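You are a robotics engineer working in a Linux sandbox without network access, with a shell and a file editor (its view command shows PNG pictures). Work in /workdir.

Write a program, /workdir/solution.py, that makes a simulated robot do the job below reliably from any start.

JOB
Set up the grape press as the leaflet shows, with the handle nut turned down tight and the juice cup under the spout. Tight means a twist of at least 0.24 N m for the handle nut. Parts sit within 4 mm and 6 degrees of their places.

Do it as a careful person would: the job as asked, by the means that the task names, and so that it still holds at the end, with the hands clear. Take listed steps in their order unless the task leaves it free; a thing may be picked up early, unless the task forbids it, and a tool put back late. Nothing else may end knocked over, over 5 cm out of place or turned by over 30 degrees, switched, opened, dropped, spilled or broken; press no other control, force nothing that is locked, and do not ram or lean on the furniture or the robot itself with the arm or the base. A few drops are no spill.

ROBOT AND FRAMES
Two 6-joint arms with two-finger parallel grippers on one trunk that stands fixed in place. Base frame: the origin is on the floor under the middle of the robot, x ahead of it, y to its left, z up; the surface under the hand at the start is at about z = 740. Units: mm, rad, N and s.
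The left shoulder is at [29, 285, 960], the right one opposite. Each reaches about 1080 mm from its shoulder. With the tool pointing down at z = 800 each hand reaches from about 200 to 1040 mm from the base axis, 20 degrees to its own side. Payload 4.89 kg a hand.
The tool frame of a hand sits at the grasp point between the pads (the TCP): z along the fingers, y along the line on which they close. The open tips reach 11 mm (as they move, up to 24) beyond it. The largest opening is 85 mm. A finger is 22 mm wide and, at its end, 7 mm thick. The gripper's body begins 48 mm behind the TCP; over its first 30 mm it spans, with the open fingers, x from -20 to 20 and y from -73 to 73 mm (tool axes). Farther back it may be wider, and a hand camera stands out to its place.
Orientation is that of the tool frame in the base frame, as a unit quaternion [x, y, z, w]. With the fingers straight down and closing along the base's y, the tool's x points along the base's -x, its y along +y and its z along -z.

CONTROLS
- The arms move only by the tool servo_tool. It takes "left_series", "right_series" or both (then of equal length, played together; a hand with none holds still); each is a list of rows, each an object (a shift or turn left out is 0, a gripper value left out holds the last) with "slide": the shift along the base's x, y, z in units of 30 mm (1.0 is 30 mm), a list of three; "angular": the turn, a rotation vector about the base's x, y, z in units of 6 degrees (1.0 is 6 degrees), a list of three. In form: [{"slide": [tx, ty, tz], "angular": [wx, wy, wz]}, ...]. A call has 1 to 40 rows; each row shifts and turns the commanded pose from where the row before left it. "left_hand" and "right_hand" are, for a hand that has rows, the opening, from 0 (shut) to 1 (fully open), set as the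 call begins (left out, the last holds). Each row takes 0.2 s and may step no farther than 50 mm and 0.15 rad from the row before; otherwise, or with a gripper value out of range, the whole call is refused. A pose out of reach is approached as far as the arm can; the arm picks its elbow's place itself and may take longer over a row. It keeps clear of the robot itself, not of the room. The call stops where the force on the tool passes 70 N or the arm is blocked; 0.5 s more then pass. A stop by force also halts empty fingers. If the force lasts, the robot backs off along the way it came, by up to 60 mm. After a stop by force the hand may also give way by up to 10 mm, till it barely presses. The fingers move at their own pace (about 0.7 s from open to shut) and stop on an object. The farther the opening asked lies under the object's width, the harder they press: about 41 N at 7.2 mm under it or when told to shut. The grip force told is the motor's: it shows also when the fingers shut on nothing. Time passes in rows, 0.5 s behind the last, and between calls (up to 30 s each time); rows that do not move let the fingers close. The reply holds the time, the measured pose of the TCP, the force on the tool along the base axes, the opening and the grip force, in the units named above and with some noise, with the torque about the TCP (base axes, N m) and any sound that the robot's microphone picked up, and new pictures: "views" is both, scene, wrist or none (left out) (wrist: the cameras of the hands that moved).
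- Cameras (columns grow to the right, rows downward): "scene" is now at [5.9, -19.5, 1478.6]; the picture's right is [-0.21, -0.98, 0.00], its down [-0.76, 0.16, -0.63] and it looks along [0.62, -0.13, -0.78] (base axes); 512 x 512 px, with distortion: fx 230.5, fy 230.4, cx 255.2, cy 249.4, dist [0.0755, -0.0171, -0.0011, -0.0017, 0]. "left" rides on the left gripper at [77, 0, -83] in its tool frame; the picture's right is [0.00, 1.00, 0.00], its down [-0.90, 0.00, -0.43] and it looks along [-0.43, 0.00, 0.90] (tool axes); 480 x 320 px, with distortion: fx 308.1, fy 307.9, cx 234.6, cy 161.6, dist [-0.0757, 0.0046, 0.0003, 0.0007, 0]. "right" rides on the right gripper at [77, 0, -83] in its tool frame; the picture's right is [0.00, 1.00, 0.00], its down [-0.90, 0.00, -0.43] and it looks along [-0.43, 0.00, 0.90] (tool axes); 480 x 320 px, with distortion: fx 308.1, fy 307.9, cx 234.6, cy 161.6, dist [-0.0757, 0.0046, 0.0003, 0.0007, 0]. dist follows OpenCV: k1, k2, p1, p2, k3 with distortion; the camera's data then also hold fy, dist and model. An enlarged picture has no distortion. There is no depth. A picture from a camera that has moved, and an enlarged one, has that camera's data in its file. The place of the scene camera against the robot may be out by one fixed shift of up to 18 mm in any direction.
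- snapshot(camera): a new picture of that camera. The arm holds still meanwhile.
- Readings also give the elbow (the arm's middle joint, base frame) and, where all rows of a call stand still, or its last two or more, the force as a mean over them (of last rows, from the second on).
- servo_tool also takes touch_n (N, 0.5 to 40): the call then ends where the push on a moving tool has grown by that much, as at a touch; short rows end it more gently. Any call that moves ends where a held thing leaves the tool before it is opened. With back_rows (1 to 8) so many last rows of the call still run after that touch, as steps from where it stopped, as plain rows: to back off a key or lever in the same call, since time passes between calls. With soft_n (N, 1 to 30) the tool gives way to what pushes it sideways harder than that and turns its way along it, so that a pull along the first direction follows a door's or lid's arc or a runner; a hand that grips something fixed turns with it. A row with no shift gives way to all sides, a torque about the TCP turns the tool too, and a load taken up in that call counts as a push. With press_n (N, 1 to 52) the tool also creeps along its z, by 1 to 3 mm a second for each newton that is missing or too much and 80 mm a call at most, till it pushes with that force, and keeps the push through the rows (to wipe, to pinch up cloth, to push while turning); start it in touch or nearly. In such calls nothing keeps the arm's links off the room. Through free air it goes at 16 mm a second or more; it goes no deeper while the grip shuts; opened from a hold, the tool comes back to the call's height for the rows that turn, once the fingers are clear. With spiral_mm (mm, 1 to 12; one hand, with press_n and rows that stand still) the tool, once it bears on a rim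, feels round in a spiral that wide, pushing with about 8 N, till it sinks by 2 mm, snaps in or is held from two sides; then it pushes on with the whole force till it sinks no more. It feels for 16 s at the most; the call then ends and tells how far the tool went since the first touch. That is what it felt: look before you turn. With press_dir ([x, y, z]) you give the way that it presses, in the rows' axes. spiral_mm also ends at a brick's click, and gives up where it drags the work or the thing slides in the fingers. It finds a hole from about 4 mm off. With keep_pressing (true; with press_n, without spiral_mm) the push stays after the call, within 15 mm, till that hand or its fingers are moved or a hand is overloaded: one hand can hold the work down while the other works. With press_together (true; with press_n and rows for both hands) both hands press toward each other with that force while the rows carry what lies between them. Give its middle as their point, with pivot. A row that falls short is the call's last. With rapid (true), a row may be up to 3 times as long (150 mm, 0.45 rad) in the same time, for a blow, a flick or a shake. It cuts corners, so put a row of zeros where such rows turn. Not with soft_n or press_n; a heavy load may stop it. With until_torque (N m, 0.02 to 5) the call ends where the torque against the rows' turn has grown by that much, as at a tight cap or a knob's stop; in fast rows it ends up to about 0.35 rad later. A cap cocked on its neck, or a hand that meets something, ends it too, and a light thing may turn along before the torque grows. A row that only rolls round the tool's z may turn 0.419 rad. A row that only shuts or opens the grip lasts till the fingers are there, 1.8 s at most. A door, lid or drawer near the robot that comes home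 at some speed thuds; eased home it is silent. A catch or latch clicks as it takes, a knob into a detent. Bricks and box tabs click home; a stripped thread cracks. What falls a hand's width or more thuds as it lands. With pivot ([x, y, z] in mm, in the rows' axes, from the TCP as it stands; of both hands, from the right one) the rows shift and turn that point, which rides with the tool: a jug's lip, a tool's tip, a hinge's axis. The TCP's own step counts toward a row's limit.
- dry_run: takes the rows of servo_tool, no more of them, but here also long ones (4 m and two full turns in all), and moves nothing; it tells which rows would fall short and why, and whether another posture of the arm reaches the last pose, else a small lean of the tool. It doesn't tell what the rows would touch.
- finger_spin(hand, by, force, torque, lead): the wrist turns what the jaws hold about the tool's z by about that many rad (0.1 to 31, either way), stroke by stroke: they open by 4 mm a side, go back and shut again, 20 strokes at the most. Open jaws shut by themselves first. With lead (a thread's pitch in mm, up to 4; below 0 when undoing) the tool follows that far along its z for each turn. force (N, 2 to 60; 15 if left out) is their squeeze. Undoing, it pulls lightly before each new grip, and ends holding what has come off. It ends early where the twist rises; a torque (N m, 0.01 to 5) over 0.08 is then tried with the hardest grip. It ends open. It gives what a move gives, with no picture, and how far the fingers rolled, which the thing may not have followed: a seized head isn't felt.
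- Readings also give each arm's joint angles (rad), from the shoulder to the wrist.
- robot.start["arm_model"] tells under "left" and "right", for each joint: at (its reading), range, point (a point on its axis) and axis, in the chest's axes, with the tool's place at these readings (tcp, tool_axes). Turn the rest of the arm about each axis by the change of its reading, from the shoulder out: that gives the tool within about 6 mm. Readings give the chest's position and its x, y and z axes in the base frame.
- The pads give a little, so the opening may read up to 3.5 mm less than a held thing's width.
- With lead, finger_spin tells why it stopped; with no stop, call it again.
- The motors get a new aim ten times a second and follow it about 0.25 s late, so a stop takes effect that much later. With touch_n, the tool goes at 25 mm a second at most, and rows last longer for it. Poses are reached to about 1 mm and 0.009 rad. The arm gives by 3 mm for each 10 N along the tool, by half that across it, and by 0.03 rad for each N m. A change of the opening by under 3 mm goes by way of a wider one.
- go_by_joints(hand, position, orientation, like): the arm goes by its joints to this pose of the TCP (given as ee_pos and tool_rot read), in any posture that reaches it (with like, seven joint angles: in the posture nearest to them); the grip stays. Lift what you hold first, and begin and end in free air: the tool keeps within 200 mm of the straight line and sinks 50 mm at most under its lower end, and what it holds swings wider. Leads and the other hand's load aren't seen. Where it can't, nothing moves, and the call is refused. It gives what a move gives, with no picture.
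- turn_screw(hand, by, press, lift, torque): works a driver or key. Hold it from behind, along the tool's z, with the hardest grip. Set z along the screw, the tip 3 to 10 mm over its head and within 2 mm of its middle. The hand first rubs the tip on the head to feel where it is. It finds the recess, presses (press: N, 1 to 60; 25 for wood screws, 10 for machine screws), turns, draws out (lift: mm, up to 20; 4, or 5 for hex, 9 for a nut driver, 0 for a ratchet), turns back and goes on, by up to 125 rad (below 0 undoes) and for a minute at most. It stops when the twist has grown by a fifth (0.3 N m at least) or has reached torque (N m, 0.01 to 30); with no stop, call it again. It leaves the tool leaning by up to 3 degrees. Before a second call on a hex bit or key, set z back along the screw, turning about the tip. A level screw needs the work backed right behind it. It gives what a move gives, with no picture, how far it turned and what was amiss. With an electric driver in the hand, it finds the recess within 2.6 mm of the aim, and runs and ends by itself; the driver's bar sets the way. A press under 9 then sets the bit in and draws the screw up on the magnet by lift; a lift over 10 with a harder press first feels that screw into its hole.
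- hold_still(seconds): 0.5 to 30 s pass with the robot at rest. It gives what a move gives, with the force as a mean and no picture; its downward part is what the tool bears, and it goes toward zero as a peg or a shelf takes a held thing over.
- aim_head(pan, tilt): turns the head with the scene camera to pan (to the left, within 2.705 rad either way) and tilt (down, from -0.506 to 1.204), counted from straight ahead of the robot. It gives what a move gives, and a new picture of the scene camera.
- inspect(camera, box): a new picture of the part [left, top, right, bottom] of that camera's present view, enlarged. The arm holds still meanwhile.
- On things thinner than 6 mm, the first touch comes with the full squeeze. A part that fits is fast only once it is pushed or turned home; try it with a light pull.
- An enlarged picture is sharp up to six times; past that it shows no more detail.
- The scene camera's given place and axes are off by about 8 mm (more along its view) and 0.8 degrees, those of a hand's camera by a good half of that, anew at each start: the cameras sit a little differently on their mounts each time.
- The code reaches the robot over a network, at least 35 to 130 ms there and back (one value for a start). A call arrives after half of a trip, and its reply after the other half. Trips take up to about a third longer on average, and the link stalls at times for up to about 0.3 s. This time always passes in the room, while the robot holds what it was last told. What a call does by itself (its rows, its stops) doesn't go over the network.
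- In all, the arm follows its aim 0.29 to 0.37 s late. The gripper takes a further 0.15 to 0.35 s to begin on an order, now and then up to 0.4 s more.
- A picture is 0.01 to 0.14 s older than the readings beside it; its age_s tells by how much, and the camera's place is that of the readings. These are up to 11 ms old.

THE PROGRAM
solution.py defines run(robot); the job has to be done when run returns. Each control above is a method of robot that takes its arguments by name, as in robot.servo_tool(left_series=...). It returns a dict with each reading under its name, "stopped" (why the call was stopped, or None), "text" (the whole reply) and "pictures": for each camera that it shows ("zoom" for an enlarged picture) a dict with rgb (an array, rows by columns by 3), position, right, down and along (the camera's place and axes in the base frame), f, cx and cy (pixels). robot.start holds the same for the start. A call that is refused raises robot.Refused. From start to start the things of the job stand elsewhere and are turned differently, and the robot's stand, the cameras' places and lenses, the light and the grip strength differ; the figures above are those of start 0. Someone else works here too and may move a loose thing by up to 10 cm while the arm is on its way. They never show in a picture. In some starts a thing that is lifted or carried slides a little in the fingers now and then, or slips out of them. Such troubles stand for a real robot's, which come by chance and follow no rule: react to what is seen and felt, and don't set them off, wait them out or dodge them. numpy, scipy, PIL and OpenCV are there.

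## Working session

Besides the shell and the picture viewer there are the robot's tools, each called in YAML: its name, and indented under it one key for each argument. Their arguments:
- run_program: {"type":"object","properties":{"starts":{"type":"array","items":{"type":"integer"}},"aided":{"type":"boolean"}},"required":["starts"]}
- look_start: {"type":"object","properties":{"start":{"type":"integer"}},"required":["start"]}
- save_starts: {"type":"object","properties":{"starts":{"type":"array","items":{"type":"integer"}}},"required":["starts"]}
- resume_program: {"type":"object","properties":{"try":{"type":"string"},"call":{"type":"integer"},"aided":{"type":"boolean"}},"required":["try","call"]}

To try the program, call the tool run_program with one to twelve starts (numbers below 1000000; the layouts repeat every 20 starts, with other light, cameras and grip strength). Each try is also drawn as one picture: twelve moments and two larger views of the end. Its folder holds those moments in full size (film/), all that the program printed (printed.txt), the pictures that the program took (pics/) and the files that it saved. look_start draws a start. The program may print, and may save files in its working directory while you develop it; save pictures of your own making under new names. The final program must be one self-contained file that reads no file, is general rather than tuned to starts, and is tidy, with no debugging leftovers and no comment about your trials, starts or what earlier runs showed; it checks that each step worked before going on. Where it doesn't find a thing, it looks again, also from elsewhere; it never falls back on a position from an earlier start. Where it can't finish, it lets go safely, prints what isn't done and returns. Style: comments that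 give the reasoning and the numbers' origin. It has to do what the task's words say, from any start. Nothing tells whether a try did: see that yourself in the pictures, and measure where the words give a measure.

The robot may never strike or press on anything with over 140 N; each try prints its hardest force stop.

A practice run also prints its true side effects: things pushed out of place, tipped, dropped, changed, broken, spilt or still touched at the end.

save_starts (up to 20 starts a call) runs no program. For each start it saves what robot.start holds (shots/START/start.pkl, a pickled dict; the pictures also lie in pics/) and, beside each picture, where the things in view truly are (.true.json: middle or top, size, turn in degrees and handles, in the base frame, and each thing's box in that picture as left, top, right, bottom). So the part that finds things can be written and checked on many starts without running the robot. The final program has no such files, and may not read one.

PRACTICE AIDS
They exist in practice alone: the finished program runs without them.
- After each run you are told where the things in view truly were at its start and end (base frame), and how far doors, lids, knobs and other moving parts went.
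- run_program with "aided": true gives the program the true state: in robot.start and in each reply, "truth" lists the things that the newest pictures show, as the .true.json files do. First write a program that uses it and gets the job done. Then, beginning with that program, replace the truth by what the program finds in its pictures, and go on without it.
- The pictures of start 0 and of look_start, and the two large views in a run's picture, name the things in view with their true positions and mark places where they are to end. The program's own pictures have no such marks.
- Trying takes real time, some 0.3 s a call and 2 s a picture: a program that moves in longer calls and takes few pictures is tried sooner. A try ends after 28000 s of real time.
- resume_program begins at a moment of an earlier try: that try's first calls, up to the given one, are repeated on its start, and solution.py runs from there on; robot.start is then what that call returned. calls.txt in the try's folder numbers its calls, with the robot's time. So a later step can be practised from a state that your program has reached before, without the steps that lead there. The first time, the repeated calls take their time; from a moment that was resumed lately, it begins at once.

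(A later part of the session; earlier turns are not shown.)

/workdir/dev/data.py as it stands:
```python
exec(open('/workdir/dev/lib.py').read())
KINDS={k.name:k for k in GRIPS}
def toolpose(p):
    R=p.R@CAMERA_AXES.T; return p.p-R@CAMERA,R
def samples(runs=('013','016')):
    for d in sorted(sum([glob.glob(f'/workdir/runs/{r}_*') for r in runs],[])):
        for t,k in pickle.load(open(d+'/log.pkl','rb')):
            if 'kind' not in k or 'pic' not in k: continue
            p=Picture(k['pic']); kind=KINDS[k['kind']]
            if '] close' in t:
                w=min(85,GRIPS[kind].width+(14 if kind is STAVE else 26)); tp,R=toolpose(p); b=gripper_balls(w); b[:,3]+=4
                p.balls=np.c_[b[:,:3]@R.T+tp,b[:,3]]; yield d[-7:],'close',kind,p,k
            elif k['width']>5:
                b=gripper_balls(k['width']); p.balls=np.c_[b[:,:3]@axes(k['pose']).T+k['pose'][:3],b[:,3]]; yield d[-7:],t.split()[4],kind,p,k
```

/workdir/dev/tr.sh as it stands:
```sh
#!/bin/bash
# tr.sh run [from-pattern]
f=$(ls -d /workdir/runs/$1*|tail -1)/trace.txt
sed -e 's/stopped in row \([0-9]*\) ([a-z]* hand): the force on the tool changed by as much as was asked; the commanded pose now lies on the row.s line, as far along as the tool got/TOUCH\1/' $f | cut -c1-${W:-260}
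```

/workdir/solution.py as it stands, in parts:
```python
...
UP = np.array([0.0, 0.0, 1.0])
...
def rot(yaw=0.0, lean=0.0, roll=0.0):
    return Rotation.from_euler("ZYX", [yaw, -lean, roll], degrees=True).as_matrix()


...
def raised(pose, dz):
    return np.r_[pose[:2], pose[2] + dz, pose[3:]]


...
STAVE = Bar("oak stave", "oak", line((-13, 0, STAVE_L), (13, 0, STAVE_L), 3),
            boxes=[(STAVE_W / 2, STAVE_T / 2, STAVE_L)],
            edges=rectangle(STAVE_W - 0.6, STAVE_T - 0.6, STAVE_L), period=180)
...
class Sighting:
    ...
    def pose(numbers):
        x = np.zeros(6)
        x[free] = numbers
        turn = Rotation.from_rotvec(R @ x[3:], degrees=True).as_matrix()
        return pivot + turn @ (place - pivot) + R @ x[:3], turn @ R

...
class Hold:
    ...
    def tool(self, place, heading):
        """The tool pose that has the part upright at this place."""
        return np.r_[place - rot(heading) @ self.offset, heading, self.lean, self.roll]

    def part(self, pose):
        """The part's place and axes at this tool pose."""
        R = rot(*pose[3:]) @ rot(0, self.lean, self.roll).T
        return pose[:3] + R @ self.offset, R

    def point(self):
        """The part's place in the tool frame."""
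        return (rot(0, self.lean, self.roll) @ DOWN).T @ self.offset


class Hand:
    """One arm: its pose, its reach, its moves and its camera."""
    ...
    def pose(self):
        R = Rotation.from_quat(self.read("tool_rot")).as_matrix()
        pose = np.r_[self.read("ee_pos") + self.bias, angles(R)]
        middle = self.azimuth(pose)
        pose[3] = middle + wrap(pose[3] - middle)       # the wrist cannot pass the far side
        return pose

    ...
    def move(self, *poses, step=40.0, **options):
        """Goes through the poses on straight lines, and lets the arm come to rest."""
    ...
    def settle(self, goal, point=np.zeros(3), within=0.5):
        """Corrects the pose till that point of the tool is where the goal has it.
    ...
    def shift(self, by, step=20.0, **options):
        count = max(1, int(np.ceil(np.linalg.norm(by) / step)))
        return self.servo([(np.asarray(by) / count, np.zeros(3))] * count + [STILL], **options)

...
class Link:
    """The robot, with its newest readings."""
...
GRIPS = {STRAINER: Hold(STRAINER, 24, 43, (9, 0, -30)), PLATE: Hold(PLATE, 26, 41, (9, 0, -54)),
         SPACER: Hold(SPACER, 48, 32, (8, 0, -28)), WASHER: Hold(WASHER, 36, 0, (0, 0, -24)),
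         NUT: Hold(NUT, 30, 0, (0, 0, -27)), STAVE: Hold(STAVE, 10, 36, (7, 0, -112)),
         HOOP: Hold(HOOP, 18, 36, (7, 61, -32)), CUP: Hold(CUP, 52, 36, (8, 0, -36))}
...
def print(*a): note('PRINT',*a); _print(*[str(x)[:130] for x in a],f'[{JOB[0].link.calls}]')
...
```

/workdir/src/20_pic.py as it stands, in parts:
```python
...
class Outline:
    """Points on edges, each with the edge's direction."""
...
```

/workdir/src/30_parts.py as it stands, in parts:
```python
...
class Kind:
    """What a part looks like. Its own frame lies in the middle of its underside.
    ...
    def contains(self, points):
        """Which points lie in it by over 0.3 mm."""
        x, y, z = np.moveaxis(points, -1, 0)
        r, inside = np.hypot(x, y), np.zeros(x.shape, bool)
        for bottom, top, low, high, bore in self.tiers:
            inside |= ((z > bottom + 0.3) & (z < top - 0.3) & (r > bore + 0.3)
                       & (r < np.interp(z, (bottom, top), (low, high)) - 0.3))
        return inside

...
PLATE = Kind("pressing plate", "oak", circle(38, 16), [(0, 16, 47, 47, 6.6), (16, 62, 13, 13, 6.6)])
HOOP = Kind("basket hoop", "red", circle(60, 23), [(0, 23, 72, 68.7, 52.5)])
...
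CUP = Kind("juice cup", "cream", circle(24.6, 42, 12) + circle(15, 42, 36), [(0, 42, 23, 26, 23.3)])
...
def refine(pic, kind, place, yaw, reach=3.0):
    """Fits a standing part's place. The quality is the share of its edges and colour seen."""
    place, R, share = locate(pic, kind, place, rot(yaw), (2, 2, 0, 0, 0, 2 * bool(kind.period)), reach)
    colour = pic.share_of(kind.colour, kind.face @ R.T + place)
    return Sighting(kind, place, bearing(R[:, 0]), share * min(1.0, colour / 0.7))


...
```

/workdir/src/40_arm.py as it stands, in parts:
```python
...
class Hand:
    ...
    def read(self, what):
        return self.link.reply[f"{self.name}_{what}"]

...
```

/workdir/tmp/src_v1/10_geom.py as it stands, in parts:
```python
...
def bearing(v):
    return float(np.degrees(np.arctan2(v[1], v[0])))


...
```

```bash
cd /workdir && W=190 dev/tr.sh 018_start4 | grep -v 'find 1.5' | grep -v sight | sed -n '5,36p'; echo; W=190 dev/tr.sh 018_start9 | grep -v 'find 1.5' | grep -v sight | sed -n '3,62p'; python dev/show.py '018_start4' 'check_hold oak stave' 12 4 0.75
```

```text
[44 t102] pick strainer disc shift [0.   0.01 0.  ] yaw 0 q 0.76 truth [-0.44  0.88 -0.57]
[53 t120] check_hold strainer disc shift [ 0.41 -0.3   0.05] turn [-0.09  0.48  0.  ] q 0.76 truth [-0.77  0.58 -0.57]
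[62 t142] TOUCH {'touch_n': 12} [ 0.4 -0.1 60.1] [-0.5 -0.7 -0.4] 23.40
[69 t151] pick pressing plate shift [-0.    0.04  0.  ] yaw 0 q 0.66 truth [-0.8   0.82 -0.44]
[77 t168] check_hold pressing plate shift [ 0.18 -0.46  0.04] turn [0.01 0.32 0.  ] q 0.80 truth [-1.4  1.3 -0.5]
[95 t208] pick oak stave shift [ 0.01 -0.    0.  ] yaw -0.00 q 0.91 truth [-0.77 -0.44 -0.57]
[105 t229] check_hold oak stave shift [-0.09 -0.27 -0.79] turn [0.01 0.64 0.03] q 0.93 truth [-1.6 -0.9 -0.2]
[117 t250] pick oak stave shift [ 0.02 -0.    0.  ] yaw -0.00 q 0.95 truth [-0.6  -0.26 -0.57]
[123 t266] check_hold oak stave shift [-0.14 -0.25 -0.74] turn [-0.23  0.55 -0.02] q 0.98 truth [-1.3 -0.5  0. ]
[135 t286] pick oak stave shift [ 0.   -0.01  0.  ] yaw -0.06 q 0.86 truth [-0.55 -0.34 -0.57]
[142 t302] check_hold oak stave shift [ 0.17 -0.17 -0.94] turn [0.06 0.4  0.03] q 0.93 truth [-1.1 -0.9  0.2]
[146 t310] TOUCH {'touch_n': 12} [-55.8  18.7  60.4] [0.  0.6 0.5] 10.10
[153 t321] pick oak stave shift [0.   0.01 0.  ] yaw 0.01 q 0.91 truth [-0.28 -0.45 -0.57]
[164 t342] check_hold oak stave shift [ 0.4 -1.1 -0.7] turn [-0.57  0.23  0.02] q 0.55 truth [-1.6 -0.8 -0.3]
[168 t350] TOUCH {'touch_n': 12} [-34.5  47.4  60.2] [-0.4 -0.3  2.4] 10.00
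[175 t360] pick oak stave shift [-0.01  0.03  0.  ] yaw 0.13 q 0.91 truth [-0.94 -0.88 -0.57]
[182 t377] check_hold oak stave shift [ 1.9  0.3 -2.5] turn [ 0.07 -0.68 -0.02] q 0.48 truth [ 0.7 -2.2  1.3]
[184 t381] TOUCH {'touch_n': 6} [56.  18.1 77.6] [ 0.  -0.2  0.3] 10.00
[185 t398] STOP None {'press_n': 10, 'spiral_mm': 4} [53.6 17.7 75.4] [ 1.3 -0.8  6.4] 10.00
[186 t399] TOUCH {'touch_n': 6} [54.1 19.  75.3] [0.3 0.6 1.5] 10.00
[187 t417] STOP None {'press_n': 10, 'spiral_mm': 6} [50.  20.2 74.3] [ 5.2 -1.   6.5] 10.60
[187 t417] PRINT oak stave: it bears on something 14 mm over its seat
[191 t424] check_hold oak stave shift [-4.3 -0.5 -0.2] turn [0.  1.7 0. ] q 0.56 truth [-0.3 -2.6  4.1]
[193 t428] TOUCH {'touch_n': 6} [56.1 17.7 74.9] [0.6 1.  0.8] 9.70
[194 t445] STOP None {'press_n': 10, 'spiral_mm': 4} [54.5 17.8 73.2] [ 2.4 -2.   7.1] 9.70
[195 t447] TOUCH {'touch_n': 6} [54.4 19.1 73. ] [0.  0.6 1.5] 9.70
[196 t464] STOP None {'press_n': 10, 'spiral_mm': 6} [59.2 17.1 72.9] [-3.   3.6  7.4] 9.70
[196 t464] PRINT oak stave: it bears on something 13 mm over its seat
[200 t472] check_hold oak stave shift [-2.1  0.5 -1.5] turn [0.3 1.1 0. ] q 0.42 truth [ 0.1 -3.8  7.6]
[203 t477] TOUCH {'touch_n': 6} [56.3 18.1 72.6] [0.4 0.1 1.1] 9.70
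[204 t494] STOP None {'press_n': 10, 'spiral_mm': 4} [54.9 19.1 71.6] [0.  0.4 8. ] 9.70
[205 t496] TOUCH {'touch_n': 6} [55.1 19.3 71.6] [0.4 0.3 1.4] 9.70

[34 t51] find 0.59 strainer disc 0.29@755,-296
[35 t51] find 0.50 juice cup 0.64@556,-231
[41 t79] find 1.36 stave rack 0.44@652,84
[42 t79] find 1.36 stave rack 0.59@691,93
[43 t79] find 1.36 stave rack 0.34@691,93
[47 t108] pick strainer disc shift [ 0. -0.  0.] yaw 0 q 0.61 truth [ 0.88  0.1  -0.39]
[58 t127] check_hold strainer disc shift [ 1.  -0.4 -0.4] turn [0.08 0.5  0.  ] q 0.70 truth [-0.4  1.3 -0.4]
[63 t142] TOUCH {'touch_n': 12} [-0.3  0.2 59.9] [ 0.1  0.4 -0.3] 23.60
[70 t151] pick pressing plate shift [ 0.03 -0.07  0.  ] yaw 0 q 0.49 truth [-0.04  0.4  -0.85]
[76 t164] check_hold pressing plate shift [ 0.5  0.3 -1.1] turn [0.23 0.21 0.  ] q 0.74 truth [-1.   0.7 -0.3]
[94 t202] pick oak stave shift [0.01 0.01 0.  ] yaw 0.00 q 0.93 truth [-1.1 -0.2 -0.4]
[101 t218] check_hold oak stave shift [ 0.11 -0.47 -0.23] turn [-0.24  0.81  0.01] q 0.98 truth [-1.6 -1.1 -0.4]
[113 t236] pick oak stave shift [0.01 0.   0.  ] yaw 0.03 q 0.97 truth [-1.8 -0.7 -0.4]
[121 t254] check_hold oak stave shift [-0.03  0.04  0.12] turn [-0.09  0.16 -0.03] q 1.00 truth [-1.5 -0.1 -0.2]
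[124 t258] TOUCH {'touch_n': 6} [ 33.4 -48.8  79.3] [-0.1 -0.3 -0.7] 10.10
[125 t275] STOP None {'press_n': 10, 'spiral_mm': 4} [ 37.5 -49.   77.3] [0.9 5.8 8.7] 10.10
[126 t276] TOUCH {'touch_n': 6} [ 36.1 -50.2  77.4] [0.3 2.6 1.3] 10.10
[127 t294] STOP None {'press_n': 10, 'spiral_mm': 6} [ 40.3 -49.6  75.6] [-2.2  8.6  8.7] 10.90
[127 t294] PRINT oak stave: it bears on something 16 mm over its seat
[131 t301] check_hold oak stave shift [-11.   -0.1   3.7] turn [-0.   4.8  0. ] q 0.95 truth [ 0.23  0.87 -0.85]
[135 t308] TOUCH {'touch_n': 12} [ 34.9 -47.1  60.1] [-0.2 -0.2  0.5] 10.30
[142 t317] pick oak stave shift [-0.06 -0.01  0.  ] yaw -0.01 q 0.97 truth [-1.2  0.2 -0.4]
[150 t332] check_hold oak stave shift [-1.4 -0.8  2.4] turn [-0.4   0.69 -0.01] q 0.77 truth [-0.6  0.2 -2.9]
[157 t342] TOUCH {'touch_n': 12} [-55.5  17.6  61.7] [0.8 0.4 0.4] 10.10
[164 t352] pick oak stave shift [0.07 0.01 0.  ] yaw 0.02 q 0.95 truth [-1.9 -0.1 -0.4]
[171 t366] check_hold oak stave shift [-0.28 -0.71  0.05] turn [-0.3   0.59  0.03] q 0.63 truth [-1.8 -0.4  0.1]
[179 t377] TOUCH {'touch_n': 12} [-34.1  48.9  59.5] [0.7 0.4 1.6] 10.00
[187 t390] pick oak stave shift [0.01 0.   0.  ] yaw 0.03 q 0.93 truth [ 0.19  0.61 -0.39]
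[196 t408] check_hold oak stave shift [ 0.46 -0.6  -0.57] turn [-0.21  0.35  0.01] q 0.89 truth [0.34 0.65 0.59]
[206 t424] pick oak stave shift [0.01 0.   0.  ] yaw 0.01 q 0.90 truth [-0.12  0.44 -0.39]
[217 t443] check_hold oak stave shift [ 0.14  0.72 -0.87] turn [0.49 0.49 0.04] q 0.52 truth [-0.2  0.6  1. ]
[227 t459] pick oak stave shift [0.02 0.   0.  ] yaw 0.01 q 0.98 truth [-0.21 -0.23 -0.39]
[235 t476] check_hold oak stave shift [-0.24 -0.39 -0.58] turn [-0.28  0.87  0.03] q 0.93 truth [-1.2  0.2  0.5]
[245 t492] pick oak stave shift [0.01 0.01 0.  ] yaw -0.00 q 0.97 truth [-0.06  0.55 -0.39]
[256 t510] check_hold oak stave shift [ 0.65 -0.34  0.03] turn [-0.26  0.32  0.01] q 0.67 truth [-0.81  0.26 -0.1 ]
[268 t528] pick oak stave shift [-0.02 -0.01  0.  ] yaw -0.04 q 0.97 truth [ 0.46  0.32 -0.39]
[277 t544] check_hold oak stave shift [ 1.1  0.2 -1. ] turn [ 0.38 -0.11  0.06] q 0.48 truth [-0.38  0.21  0.1 ]
[289 t561] pick oak stave shift [ 0.04 -0.05  0.  ] yaw 0.11 q 0.97 truth [ 0.32  0.12 -0.39]
[298 t580] check_hold oak stave shift [ 1.2 -0.2 -0.6] turn [-0.15  0.06 -0.01] q 0.60 truth [-0.65  0.59  0.09]
[310 t601] pick basket hoop shift [0.03 0.01 0.  ] yaw 0 q 0.42 truth [-0.2  0.6 -1.4]
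[317 t615] check_hold basket hoop shift [3.8 1.4 4. ] turn [3.6 0.6 0. ] q 0.78 truth [-1.9 -0.8  1.4]
[328 t635] pick oak spacer shift [-0.08  0.12  0.  ] yaw 0 q 0.00 truth [  9.9 -71.5  -0.9]
[328 t635] PRINT oak spacer: it is not where it was seen
[331 t640] pick oak spacer shift [0.01 0.   0.  ] yaw 0 q 0.73 truth [-1.  -0.  -0.9]
[342 t658] check_hold oak spacer shift [ 1.2 -0.2 -0.2] turn [-0.09  0.18 -0.  ] q 0.97 truth [-2.6 -0.  -0.4]
[359 t688] pick oak spacer shift [ 0.01 -0.    0.  ] yaw 0 q 0.71 truth [-0.03  0.95 -0.39]
[366 t702] check_hold oak spacer shift [ 1.7  0.1 -0.4] turn [-0.17 -0.05  0.  ] q 0.96 truth [-1.1  1.2 -0.1]
[382 t729] pick thrust washer shift [ 0.02 -0.02  0.  ] yaw 0 q 0.61 truth [-1.7  0.1 -0.9]
[389 t743] check_hold thrust washer shift [-0.89 -0.38 -0.29] turn [-0.1  3.  -0. ] q 0.86 truth [-0.85 -0.15 -0.66]
[396 t754] TOUCH {'touch_n': 12} [  0.8  -0.3 205.5] [-0.4 -0.6  1. ] 34.60
[403 t763] pick handle nut shift [0.   0.01 0.  ] yaw 0.02 q 0.76 truth None
[410 t777] check_hold handle nut shift [ 0.79 -0.5  -0.93] turn [-0.46  0.29 -0.36] q 0.78 truth None
[428 t809] turn None 29.90 [  0.4  -0.7 215.8 -53.6   0.1   0.1] [0.02 0.1  0.01]
[435 t824] turn None 30.00 [ -0.4   0.1 215.2 -53.5   0.2  -0.2] [0.07 0.01 0.  ]
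[446 t842] turn None 29.90 [ -0.3  -0.  214.6 -53.6   0.1   0.1] [0.01 0.01 0.  ]
[456 t859] turn None 29.90 [ -0.3   0.4 214.6 -54.    0.1   0.2] [0.02 0.05 0.04]
[462 t873] turn None 30.20 [ -0.3   0.2 214.8 -53.9   0.1  -0.1] [-0.02  0.04  0.  ]
[468 t885] turn None 30.00 [ -0.3   0.3 214.7 -54.    0.1   0.1] [0.01 0.04 0.02]
[475 t900] turn None 29.90 [ -0.2  -0.  214.8 -54.3   0.1  -0.1] [-0.05  0.07  0.03]
[482 t913] turn None 30.10 [ -0.2  -0.1 215.3 -54.   -0.2  -0.2] [0.02 0.   0.06]
10
```

View /workdir/tmp/a.png

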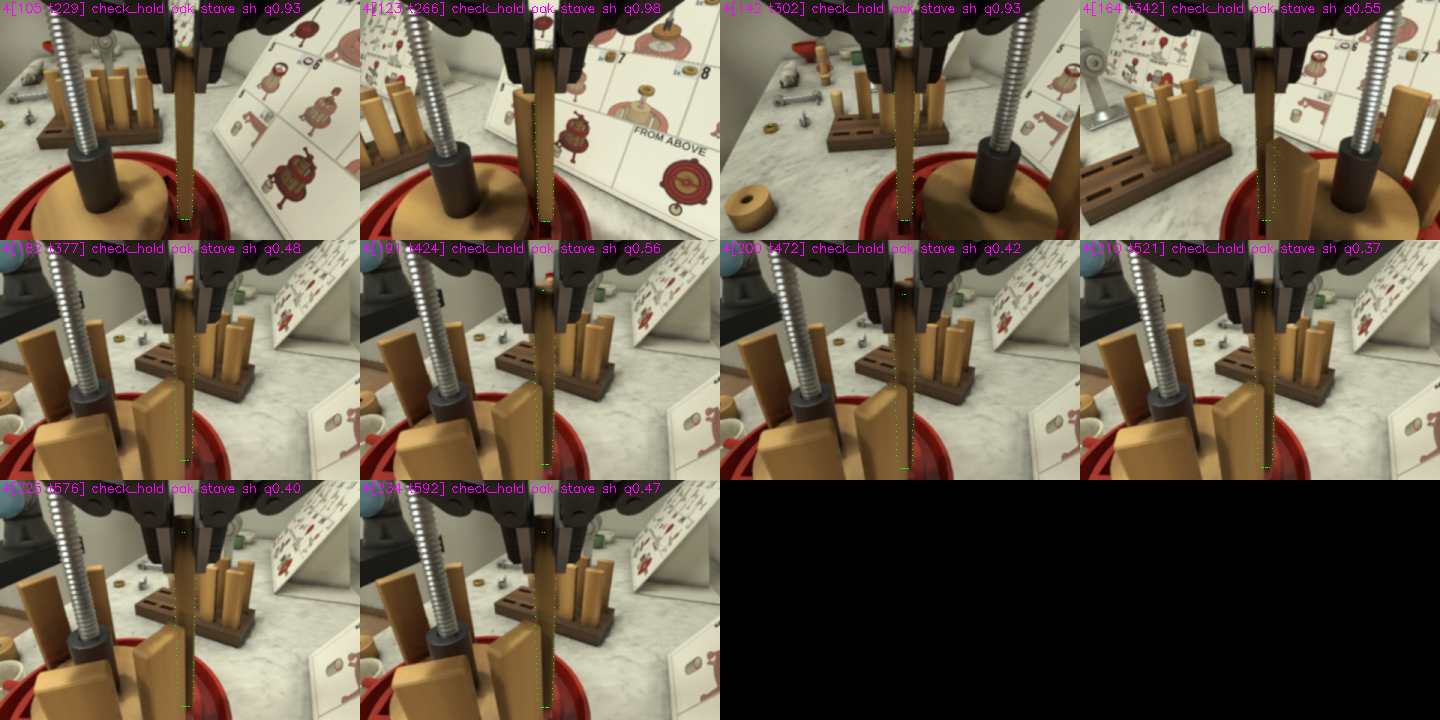

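```bash
cd /workdir && W=150 dev/tr.sh 018_start9 | grep -E 'cup|sight (oak spacer|thr|hand|bask|press|strain)'; python dev/show.py '018*' '(find 0.5.|pick|sight) juice cup|pick basket|sight basket' 9 3
cat > /tmp/exp.py <<'E'

def run(robot):
    np.set_printoptions(precision=1,suppress=True,linewidth=200)
    link=Link(robot); hold=GRIPS[STAVE]
    for name,spots in (('left',[(700,0,60),(650,-90,-50),(790,-60,0)]),('right',[(760,-120,20),(680,-20,90)])):
        h=Hand(link,name)
        for x,y,hd in spots:
            place=np.array([x,y,1010.]); goal=hold.tool(place,hd)
            e=lambda: rot(hd).T@(hold.part(h.pose())[0]-place)
            for mode in (0,1):
                h.move(raised(goal,60)); h.move(goal,step=15); o=[e()[:2]]
                if mode: h.settle(goal,hold.point()); o.append(e()[:2])
                for k in range(3): h.shift(-2.5*UP,2.5,touch_n=12); o.append(e()[:2])
                print(name[0],mode,*o)
        h.move(np.array([420,h.side*520,1150,0,0,0.]))
E
cat src/*.py /tmp/exp.py > solution.py
```

```text
[34 t51] find 1.50 juice cup 0.61@552,-231 0.29@709,-307 0.21@688,-403
[35 t51] find 0.50 juice cup 0.64@556,-231
[40 t79] find 1.50 juice cup 0.71@555,-232 0.43@546,-205 0.38@540,158
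[66 t146] sight strainer disc shift [-0.22  0.21  0.  ] yaw 0 q 0.15 truth [ 0.25  0.23 -0.39]
[68 t148] sight strainer disc shift [ 0.38 -0.24  0.  ] yaw 0 q 0.53 truth [-0.34  0.69 -0.39]
[87 t187] sight pressing plate shift [0.65 0.26 0.  ] yaw 0 q 0.63 truth [ 0.39  0.18 -0.39]
[89 t189] sight pressing plate shift [0.59 0.26 0.  ] yaw 0 q 0.79 truth [ 0.45  0.18 -0.39]
[324 t629] sight basket hoop shift [-1.  -0.9  0. ] yaw 0 q 0.48 truth [-0.84 -0.85 -0.35]
[326 t632] sight basket hoop shift [-0.9 -1.3  0. ] yaw 0 q 0.52 truth [-1.  -0.4 -0.4]
[352 t676] sight oak spacer shift [-0.46  0.08  0.  ] yaw 0 q 0.74 truth [-0.4   0.22 -0.85]
[354 t678] sight oak spacer shift [-0.   -0.08  0.  ] yaw 0 q 0.82 truth [-0.86  0.38 -0.85]
[377 t719] sight oak spacer shift [-0.21  0.61  0.  ] yaw 0 q 0.68 truth [ 0.24 -0.16 -0.39]
[379 t721] sight oak spacer shift [-0.31  0.53  0.  ] yaw 0 q 0.71 truth [ 0.34 -0.09 -0.39]
[399 t758] sight thrust washer shift [1.  0.4 0. ] yaw 0 q 0.58 truth [-0.9  -0.12 -0.85]
[401 t760] sight thrust washer shift [0.84 0.13 0.  ] yaw 0 q 0.58 truth [-0.7   0.17 -0.85]
[416 t787] sight handle nut shift [-0.46  0.62  0.  ] yaw -0.12 q 0.70 truth None
[418 t791] sight handle nut shift [ 0.27 -0.04  0.  ] yaw -0.12 q 0.58 truth None
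[549 t1035] pick juice cup shift [ 0.01 -0.08  0.  ] yaw 0 q 0.52 truth None
[564 t1061] sight juice cup shift [-0.46  0.21  0.  ] yaw 0 q 0.56 truth None
[566 t1063] sight juice cup shift [-0.79  0.57  0.  ] yaw 0 q 0.67 truth None
8
```

View /workdir/tmp/a.png

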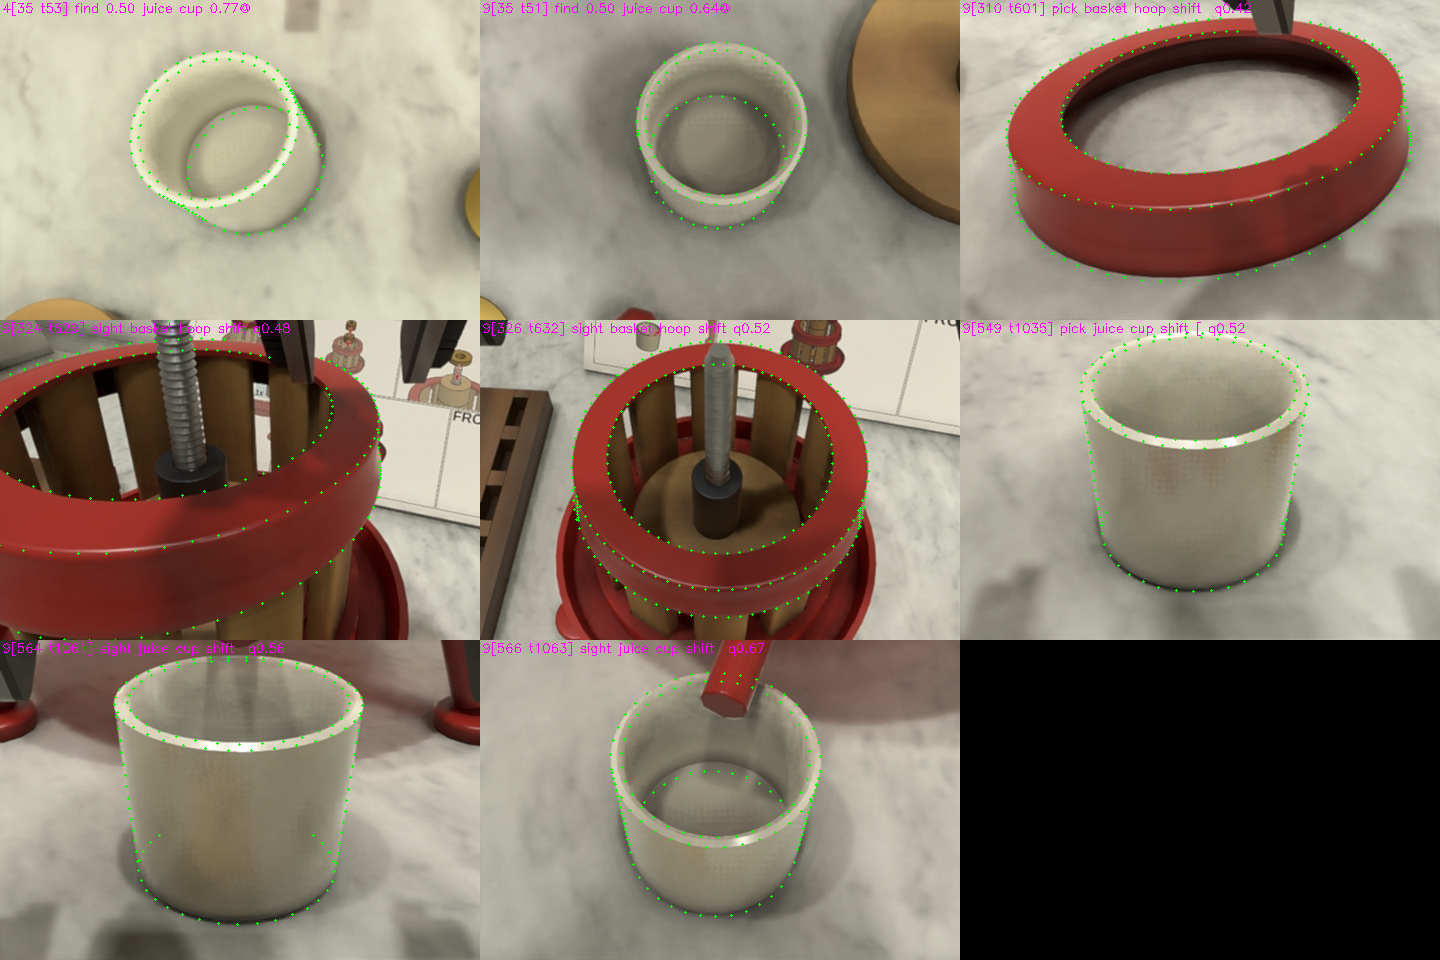

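run_program:
  starts: [9]

```text
start 9: the program crashed; ended at 62 s after 42 calls; force stops 0; side effects: none; picture: runs/019_start9/film.png
truly, at the start (base frame, mm): strainer disc middle [530.0, 169.0, 752.0], turned 102.0 degrees; pressing plate middle [579.0, -322.0, 771.0], turned 91.0 degrees; oak spacer middle [544.0, -74.0, 755.0], turned -178.0 degrees; oak spacer middle [533.0, -2.0, 755.0], turned -14.0 degrees; thrust washer middle [492.0, -149.0, 744.0], turned 87.0 degrees; oak stave middle [647.0, 110.0, 801.0], turned -167.0 degrees; oak stave middle [686.0, 119.0, 801.0], turned -167.0 degrees; oak stave middle [725.0, 128.0, 801.0], turned -167.0 degrees; oak stave middle [764.0, 136.0, 801.0], turned -167.0 degrees; oak stave middle [803.0, 145.0, 801.0], turned -167.0 degrees; oak stave middle [658.0, 59.0, 801.0], turned -167.0 degrees; oak stave middle [697.0, 68.0, 801.0], turned -167.0 degrees; oak stave middle [736.0, 77.0, 801.0], turned -167.0 degrees; oak stave middle [775.0, 86.0, 801.0], turned -167.0 degrees; oak stave middle [814.0, 94.0, 801.0], turned -167.0 degrees; basket hoop middle [746.0, -298.0, 751.0], turned -106.0 degrees
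truly, at the end (base frame, mm): strainer disc middle [530.0, 169.0, 752.0], turned 102.0 degrees; pressing plate middle [579.0, -322.0, 771.0], turned 91.0 degrees; oak spacer middle [544.0, -74.0, 755.0], turned -178.0 degrees; oak spacer middle [533.0, -2.0, 755.0], turned -14.0 degrees; thrust washer middle [492.0, -149.0, 744.0], turned 87.0 degrees; oak stave middle [647.0, 110.0, 801.0], turned -167.0 degrees; oak stave middle [686.0, 119.0, 801.0], turned -167.0 degrees; oak stave middle [725.0, 128.0, 801.0], turned -167.0 degrees; oak stave middle [764.0, 136.0, 801.0], turned -167.0 degrees; oak stave middle [803.0, 145.0, 801.0], turned -167.0 degrees; oak stave middle [658.0, 59.0, 801.0], turned -167.0 degrees; oak stave middle [697.0, 68.0, 801.0], turned -167.0 degrees; oak stave middle [736.0, 77.0, 801.0], turned -167.0 degrees; oak stave middle [775.0, 86.0, 801.0], turned -167.0 degrees; oak stave middle [814.0, 94.0, 801.0], turned -167.0 degrees; basket hoop middle [746.0, -298.0, 751.0], turned -106.0 degrees
l 0 [-0.6 -0. ] [-0.5  0.2] [-0.7  0.3] [0.3 0.3]
l 1 [-0.2 -1.8] [ 0.1 -0.3] [ 0.6 -1.3] [-0.  -0.5] [ 1.4 -0.6]
l 0 [-1.5  0.6] [-0.8 -0.1] [-0.2  0.3] [-0.3  0.6]
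l 1 [-0.7  0. ] [-0.2 -0.6] [0.5 0.5] [0.4 0.2] [-0.1 -0.5]
l 0 [-1.3 -0.6] [-1.3 -0.6] [-0.  -0.6] [-1.1 -0.5]
l 1 [ 0.5 -0.4] [ 0.4 -0.4] [-0.4  0.5] [-0.5  0.4] [-0.3  0.5]
Traceback (most recent call last):
  File "solution.py", line 1280, in run
    h=Hand(link,name)
  File "solution.py", line 625, in __init__
    self.bias = start["pictures"][name]["position"] - now[:3] - axes(now) @ CAMERA
                ~~~~~~~~~~~~~~~~~^^^^^^
KeyError: 'right'
```

```bash
cd /workdir && cat > tmp/c3.py <<'E'
exec(open('/workdir/dev/data.py').read())
import collections
S=[(d,tag,kind,p,k) for d,tag,kind,p,k in samples() if tag=='close' and kind is not STAVE and (k['err'] is None or np.linalg.norm(k['err'])<8)]
def ev(kind,new):
    o=[]
    for d,tag,kk,p,k in S:
        if kk is not kind: continue
        s=refine(p,new,k['place'],k['yaw'],4); s=refine(p,new,s.place,s.yaw,2)
        hd=bearing(np.cross(p.R[:,0],UP)); e=rot(hd).T@(s.place-k['place']-(k['err'] if k['err'] is not None else 0))
        o.append([*e[:2],s.quality])
    return np.mean(o,0)
def descend(kind,tiers,free):
    x=np.array(tiers,float); mk=lambda x: Kind(kind.name,kind.colour,Outline(kind.face,kind.face),[tuple(t) for t in x])
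    best=ev(kind,mk(x)); print(kind.name,best)
    for step in (1,0.5,0.5,0.25):
        for idx in free:
            for sg in (1,-1):
                y=x.copy()
                for i in idx: y[i]+=sg*step
                r=ev(kind,mk(y))
                if r[2]>best[2]+0.003: best,x=r,y; break
    print(x.tolist(),best)
descend(HOOP,HOOP.tiers,[[(0,1)],[(0,2)],[(0,3)],[(0,4)]])
descend(CUP,CUP.tiers,[[(0,1)],[(0,2)],[(0,3)],[(0,4)]])
descend(PLATE,PLATE.tiers,[[(0,1),(1,0)],[(0,2),(0,3)],[(1,1)],[(1,2),(1,3)],[(1,4)]])
E
python - <<'E'
p='/workdir/src/30_parts.py'; s=open(p).read()
s=s.replace('''            inside |= ((z > bottom + 0.3) & (z < top - 0.3) & (r > bore + 0.3)
                       & (r < np.interp(z, (bottom, top), (low, high)) - 0.3))''','''            depth = np.interp(z, (bottom, top), (low, high)) - r
            inside |= (z > bottom + 0.3) & (z < top - 0.3) & (depth > 0.3) & (depth < high - bore - 0.3)''')
open(p,'w').write(s)
E
time python tmp/c3.py
```

```text
basket hoop [-0.38 -0.38  0.42]
[[0.0, 23.0, 72.0, 67.95, 52.75]] [-0.09 -0.27  0.63]
juice cup [2.95 0.23 0.77]
[[0.0, 42.25, 22.75, 26.0, 23.3]] [2.54 0.24 0.78]
pressing plate [-0.35 -0.02  0.54]
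[[0.0, 15.0, 47.0, 47.0, 6.6], [15.0, 61.25, 12.75, 12.75, 6.35]] [ 0.58 -0.04  0.83]
real	0m30.941s
user	0m30.325s
sys	0m0.708s
```

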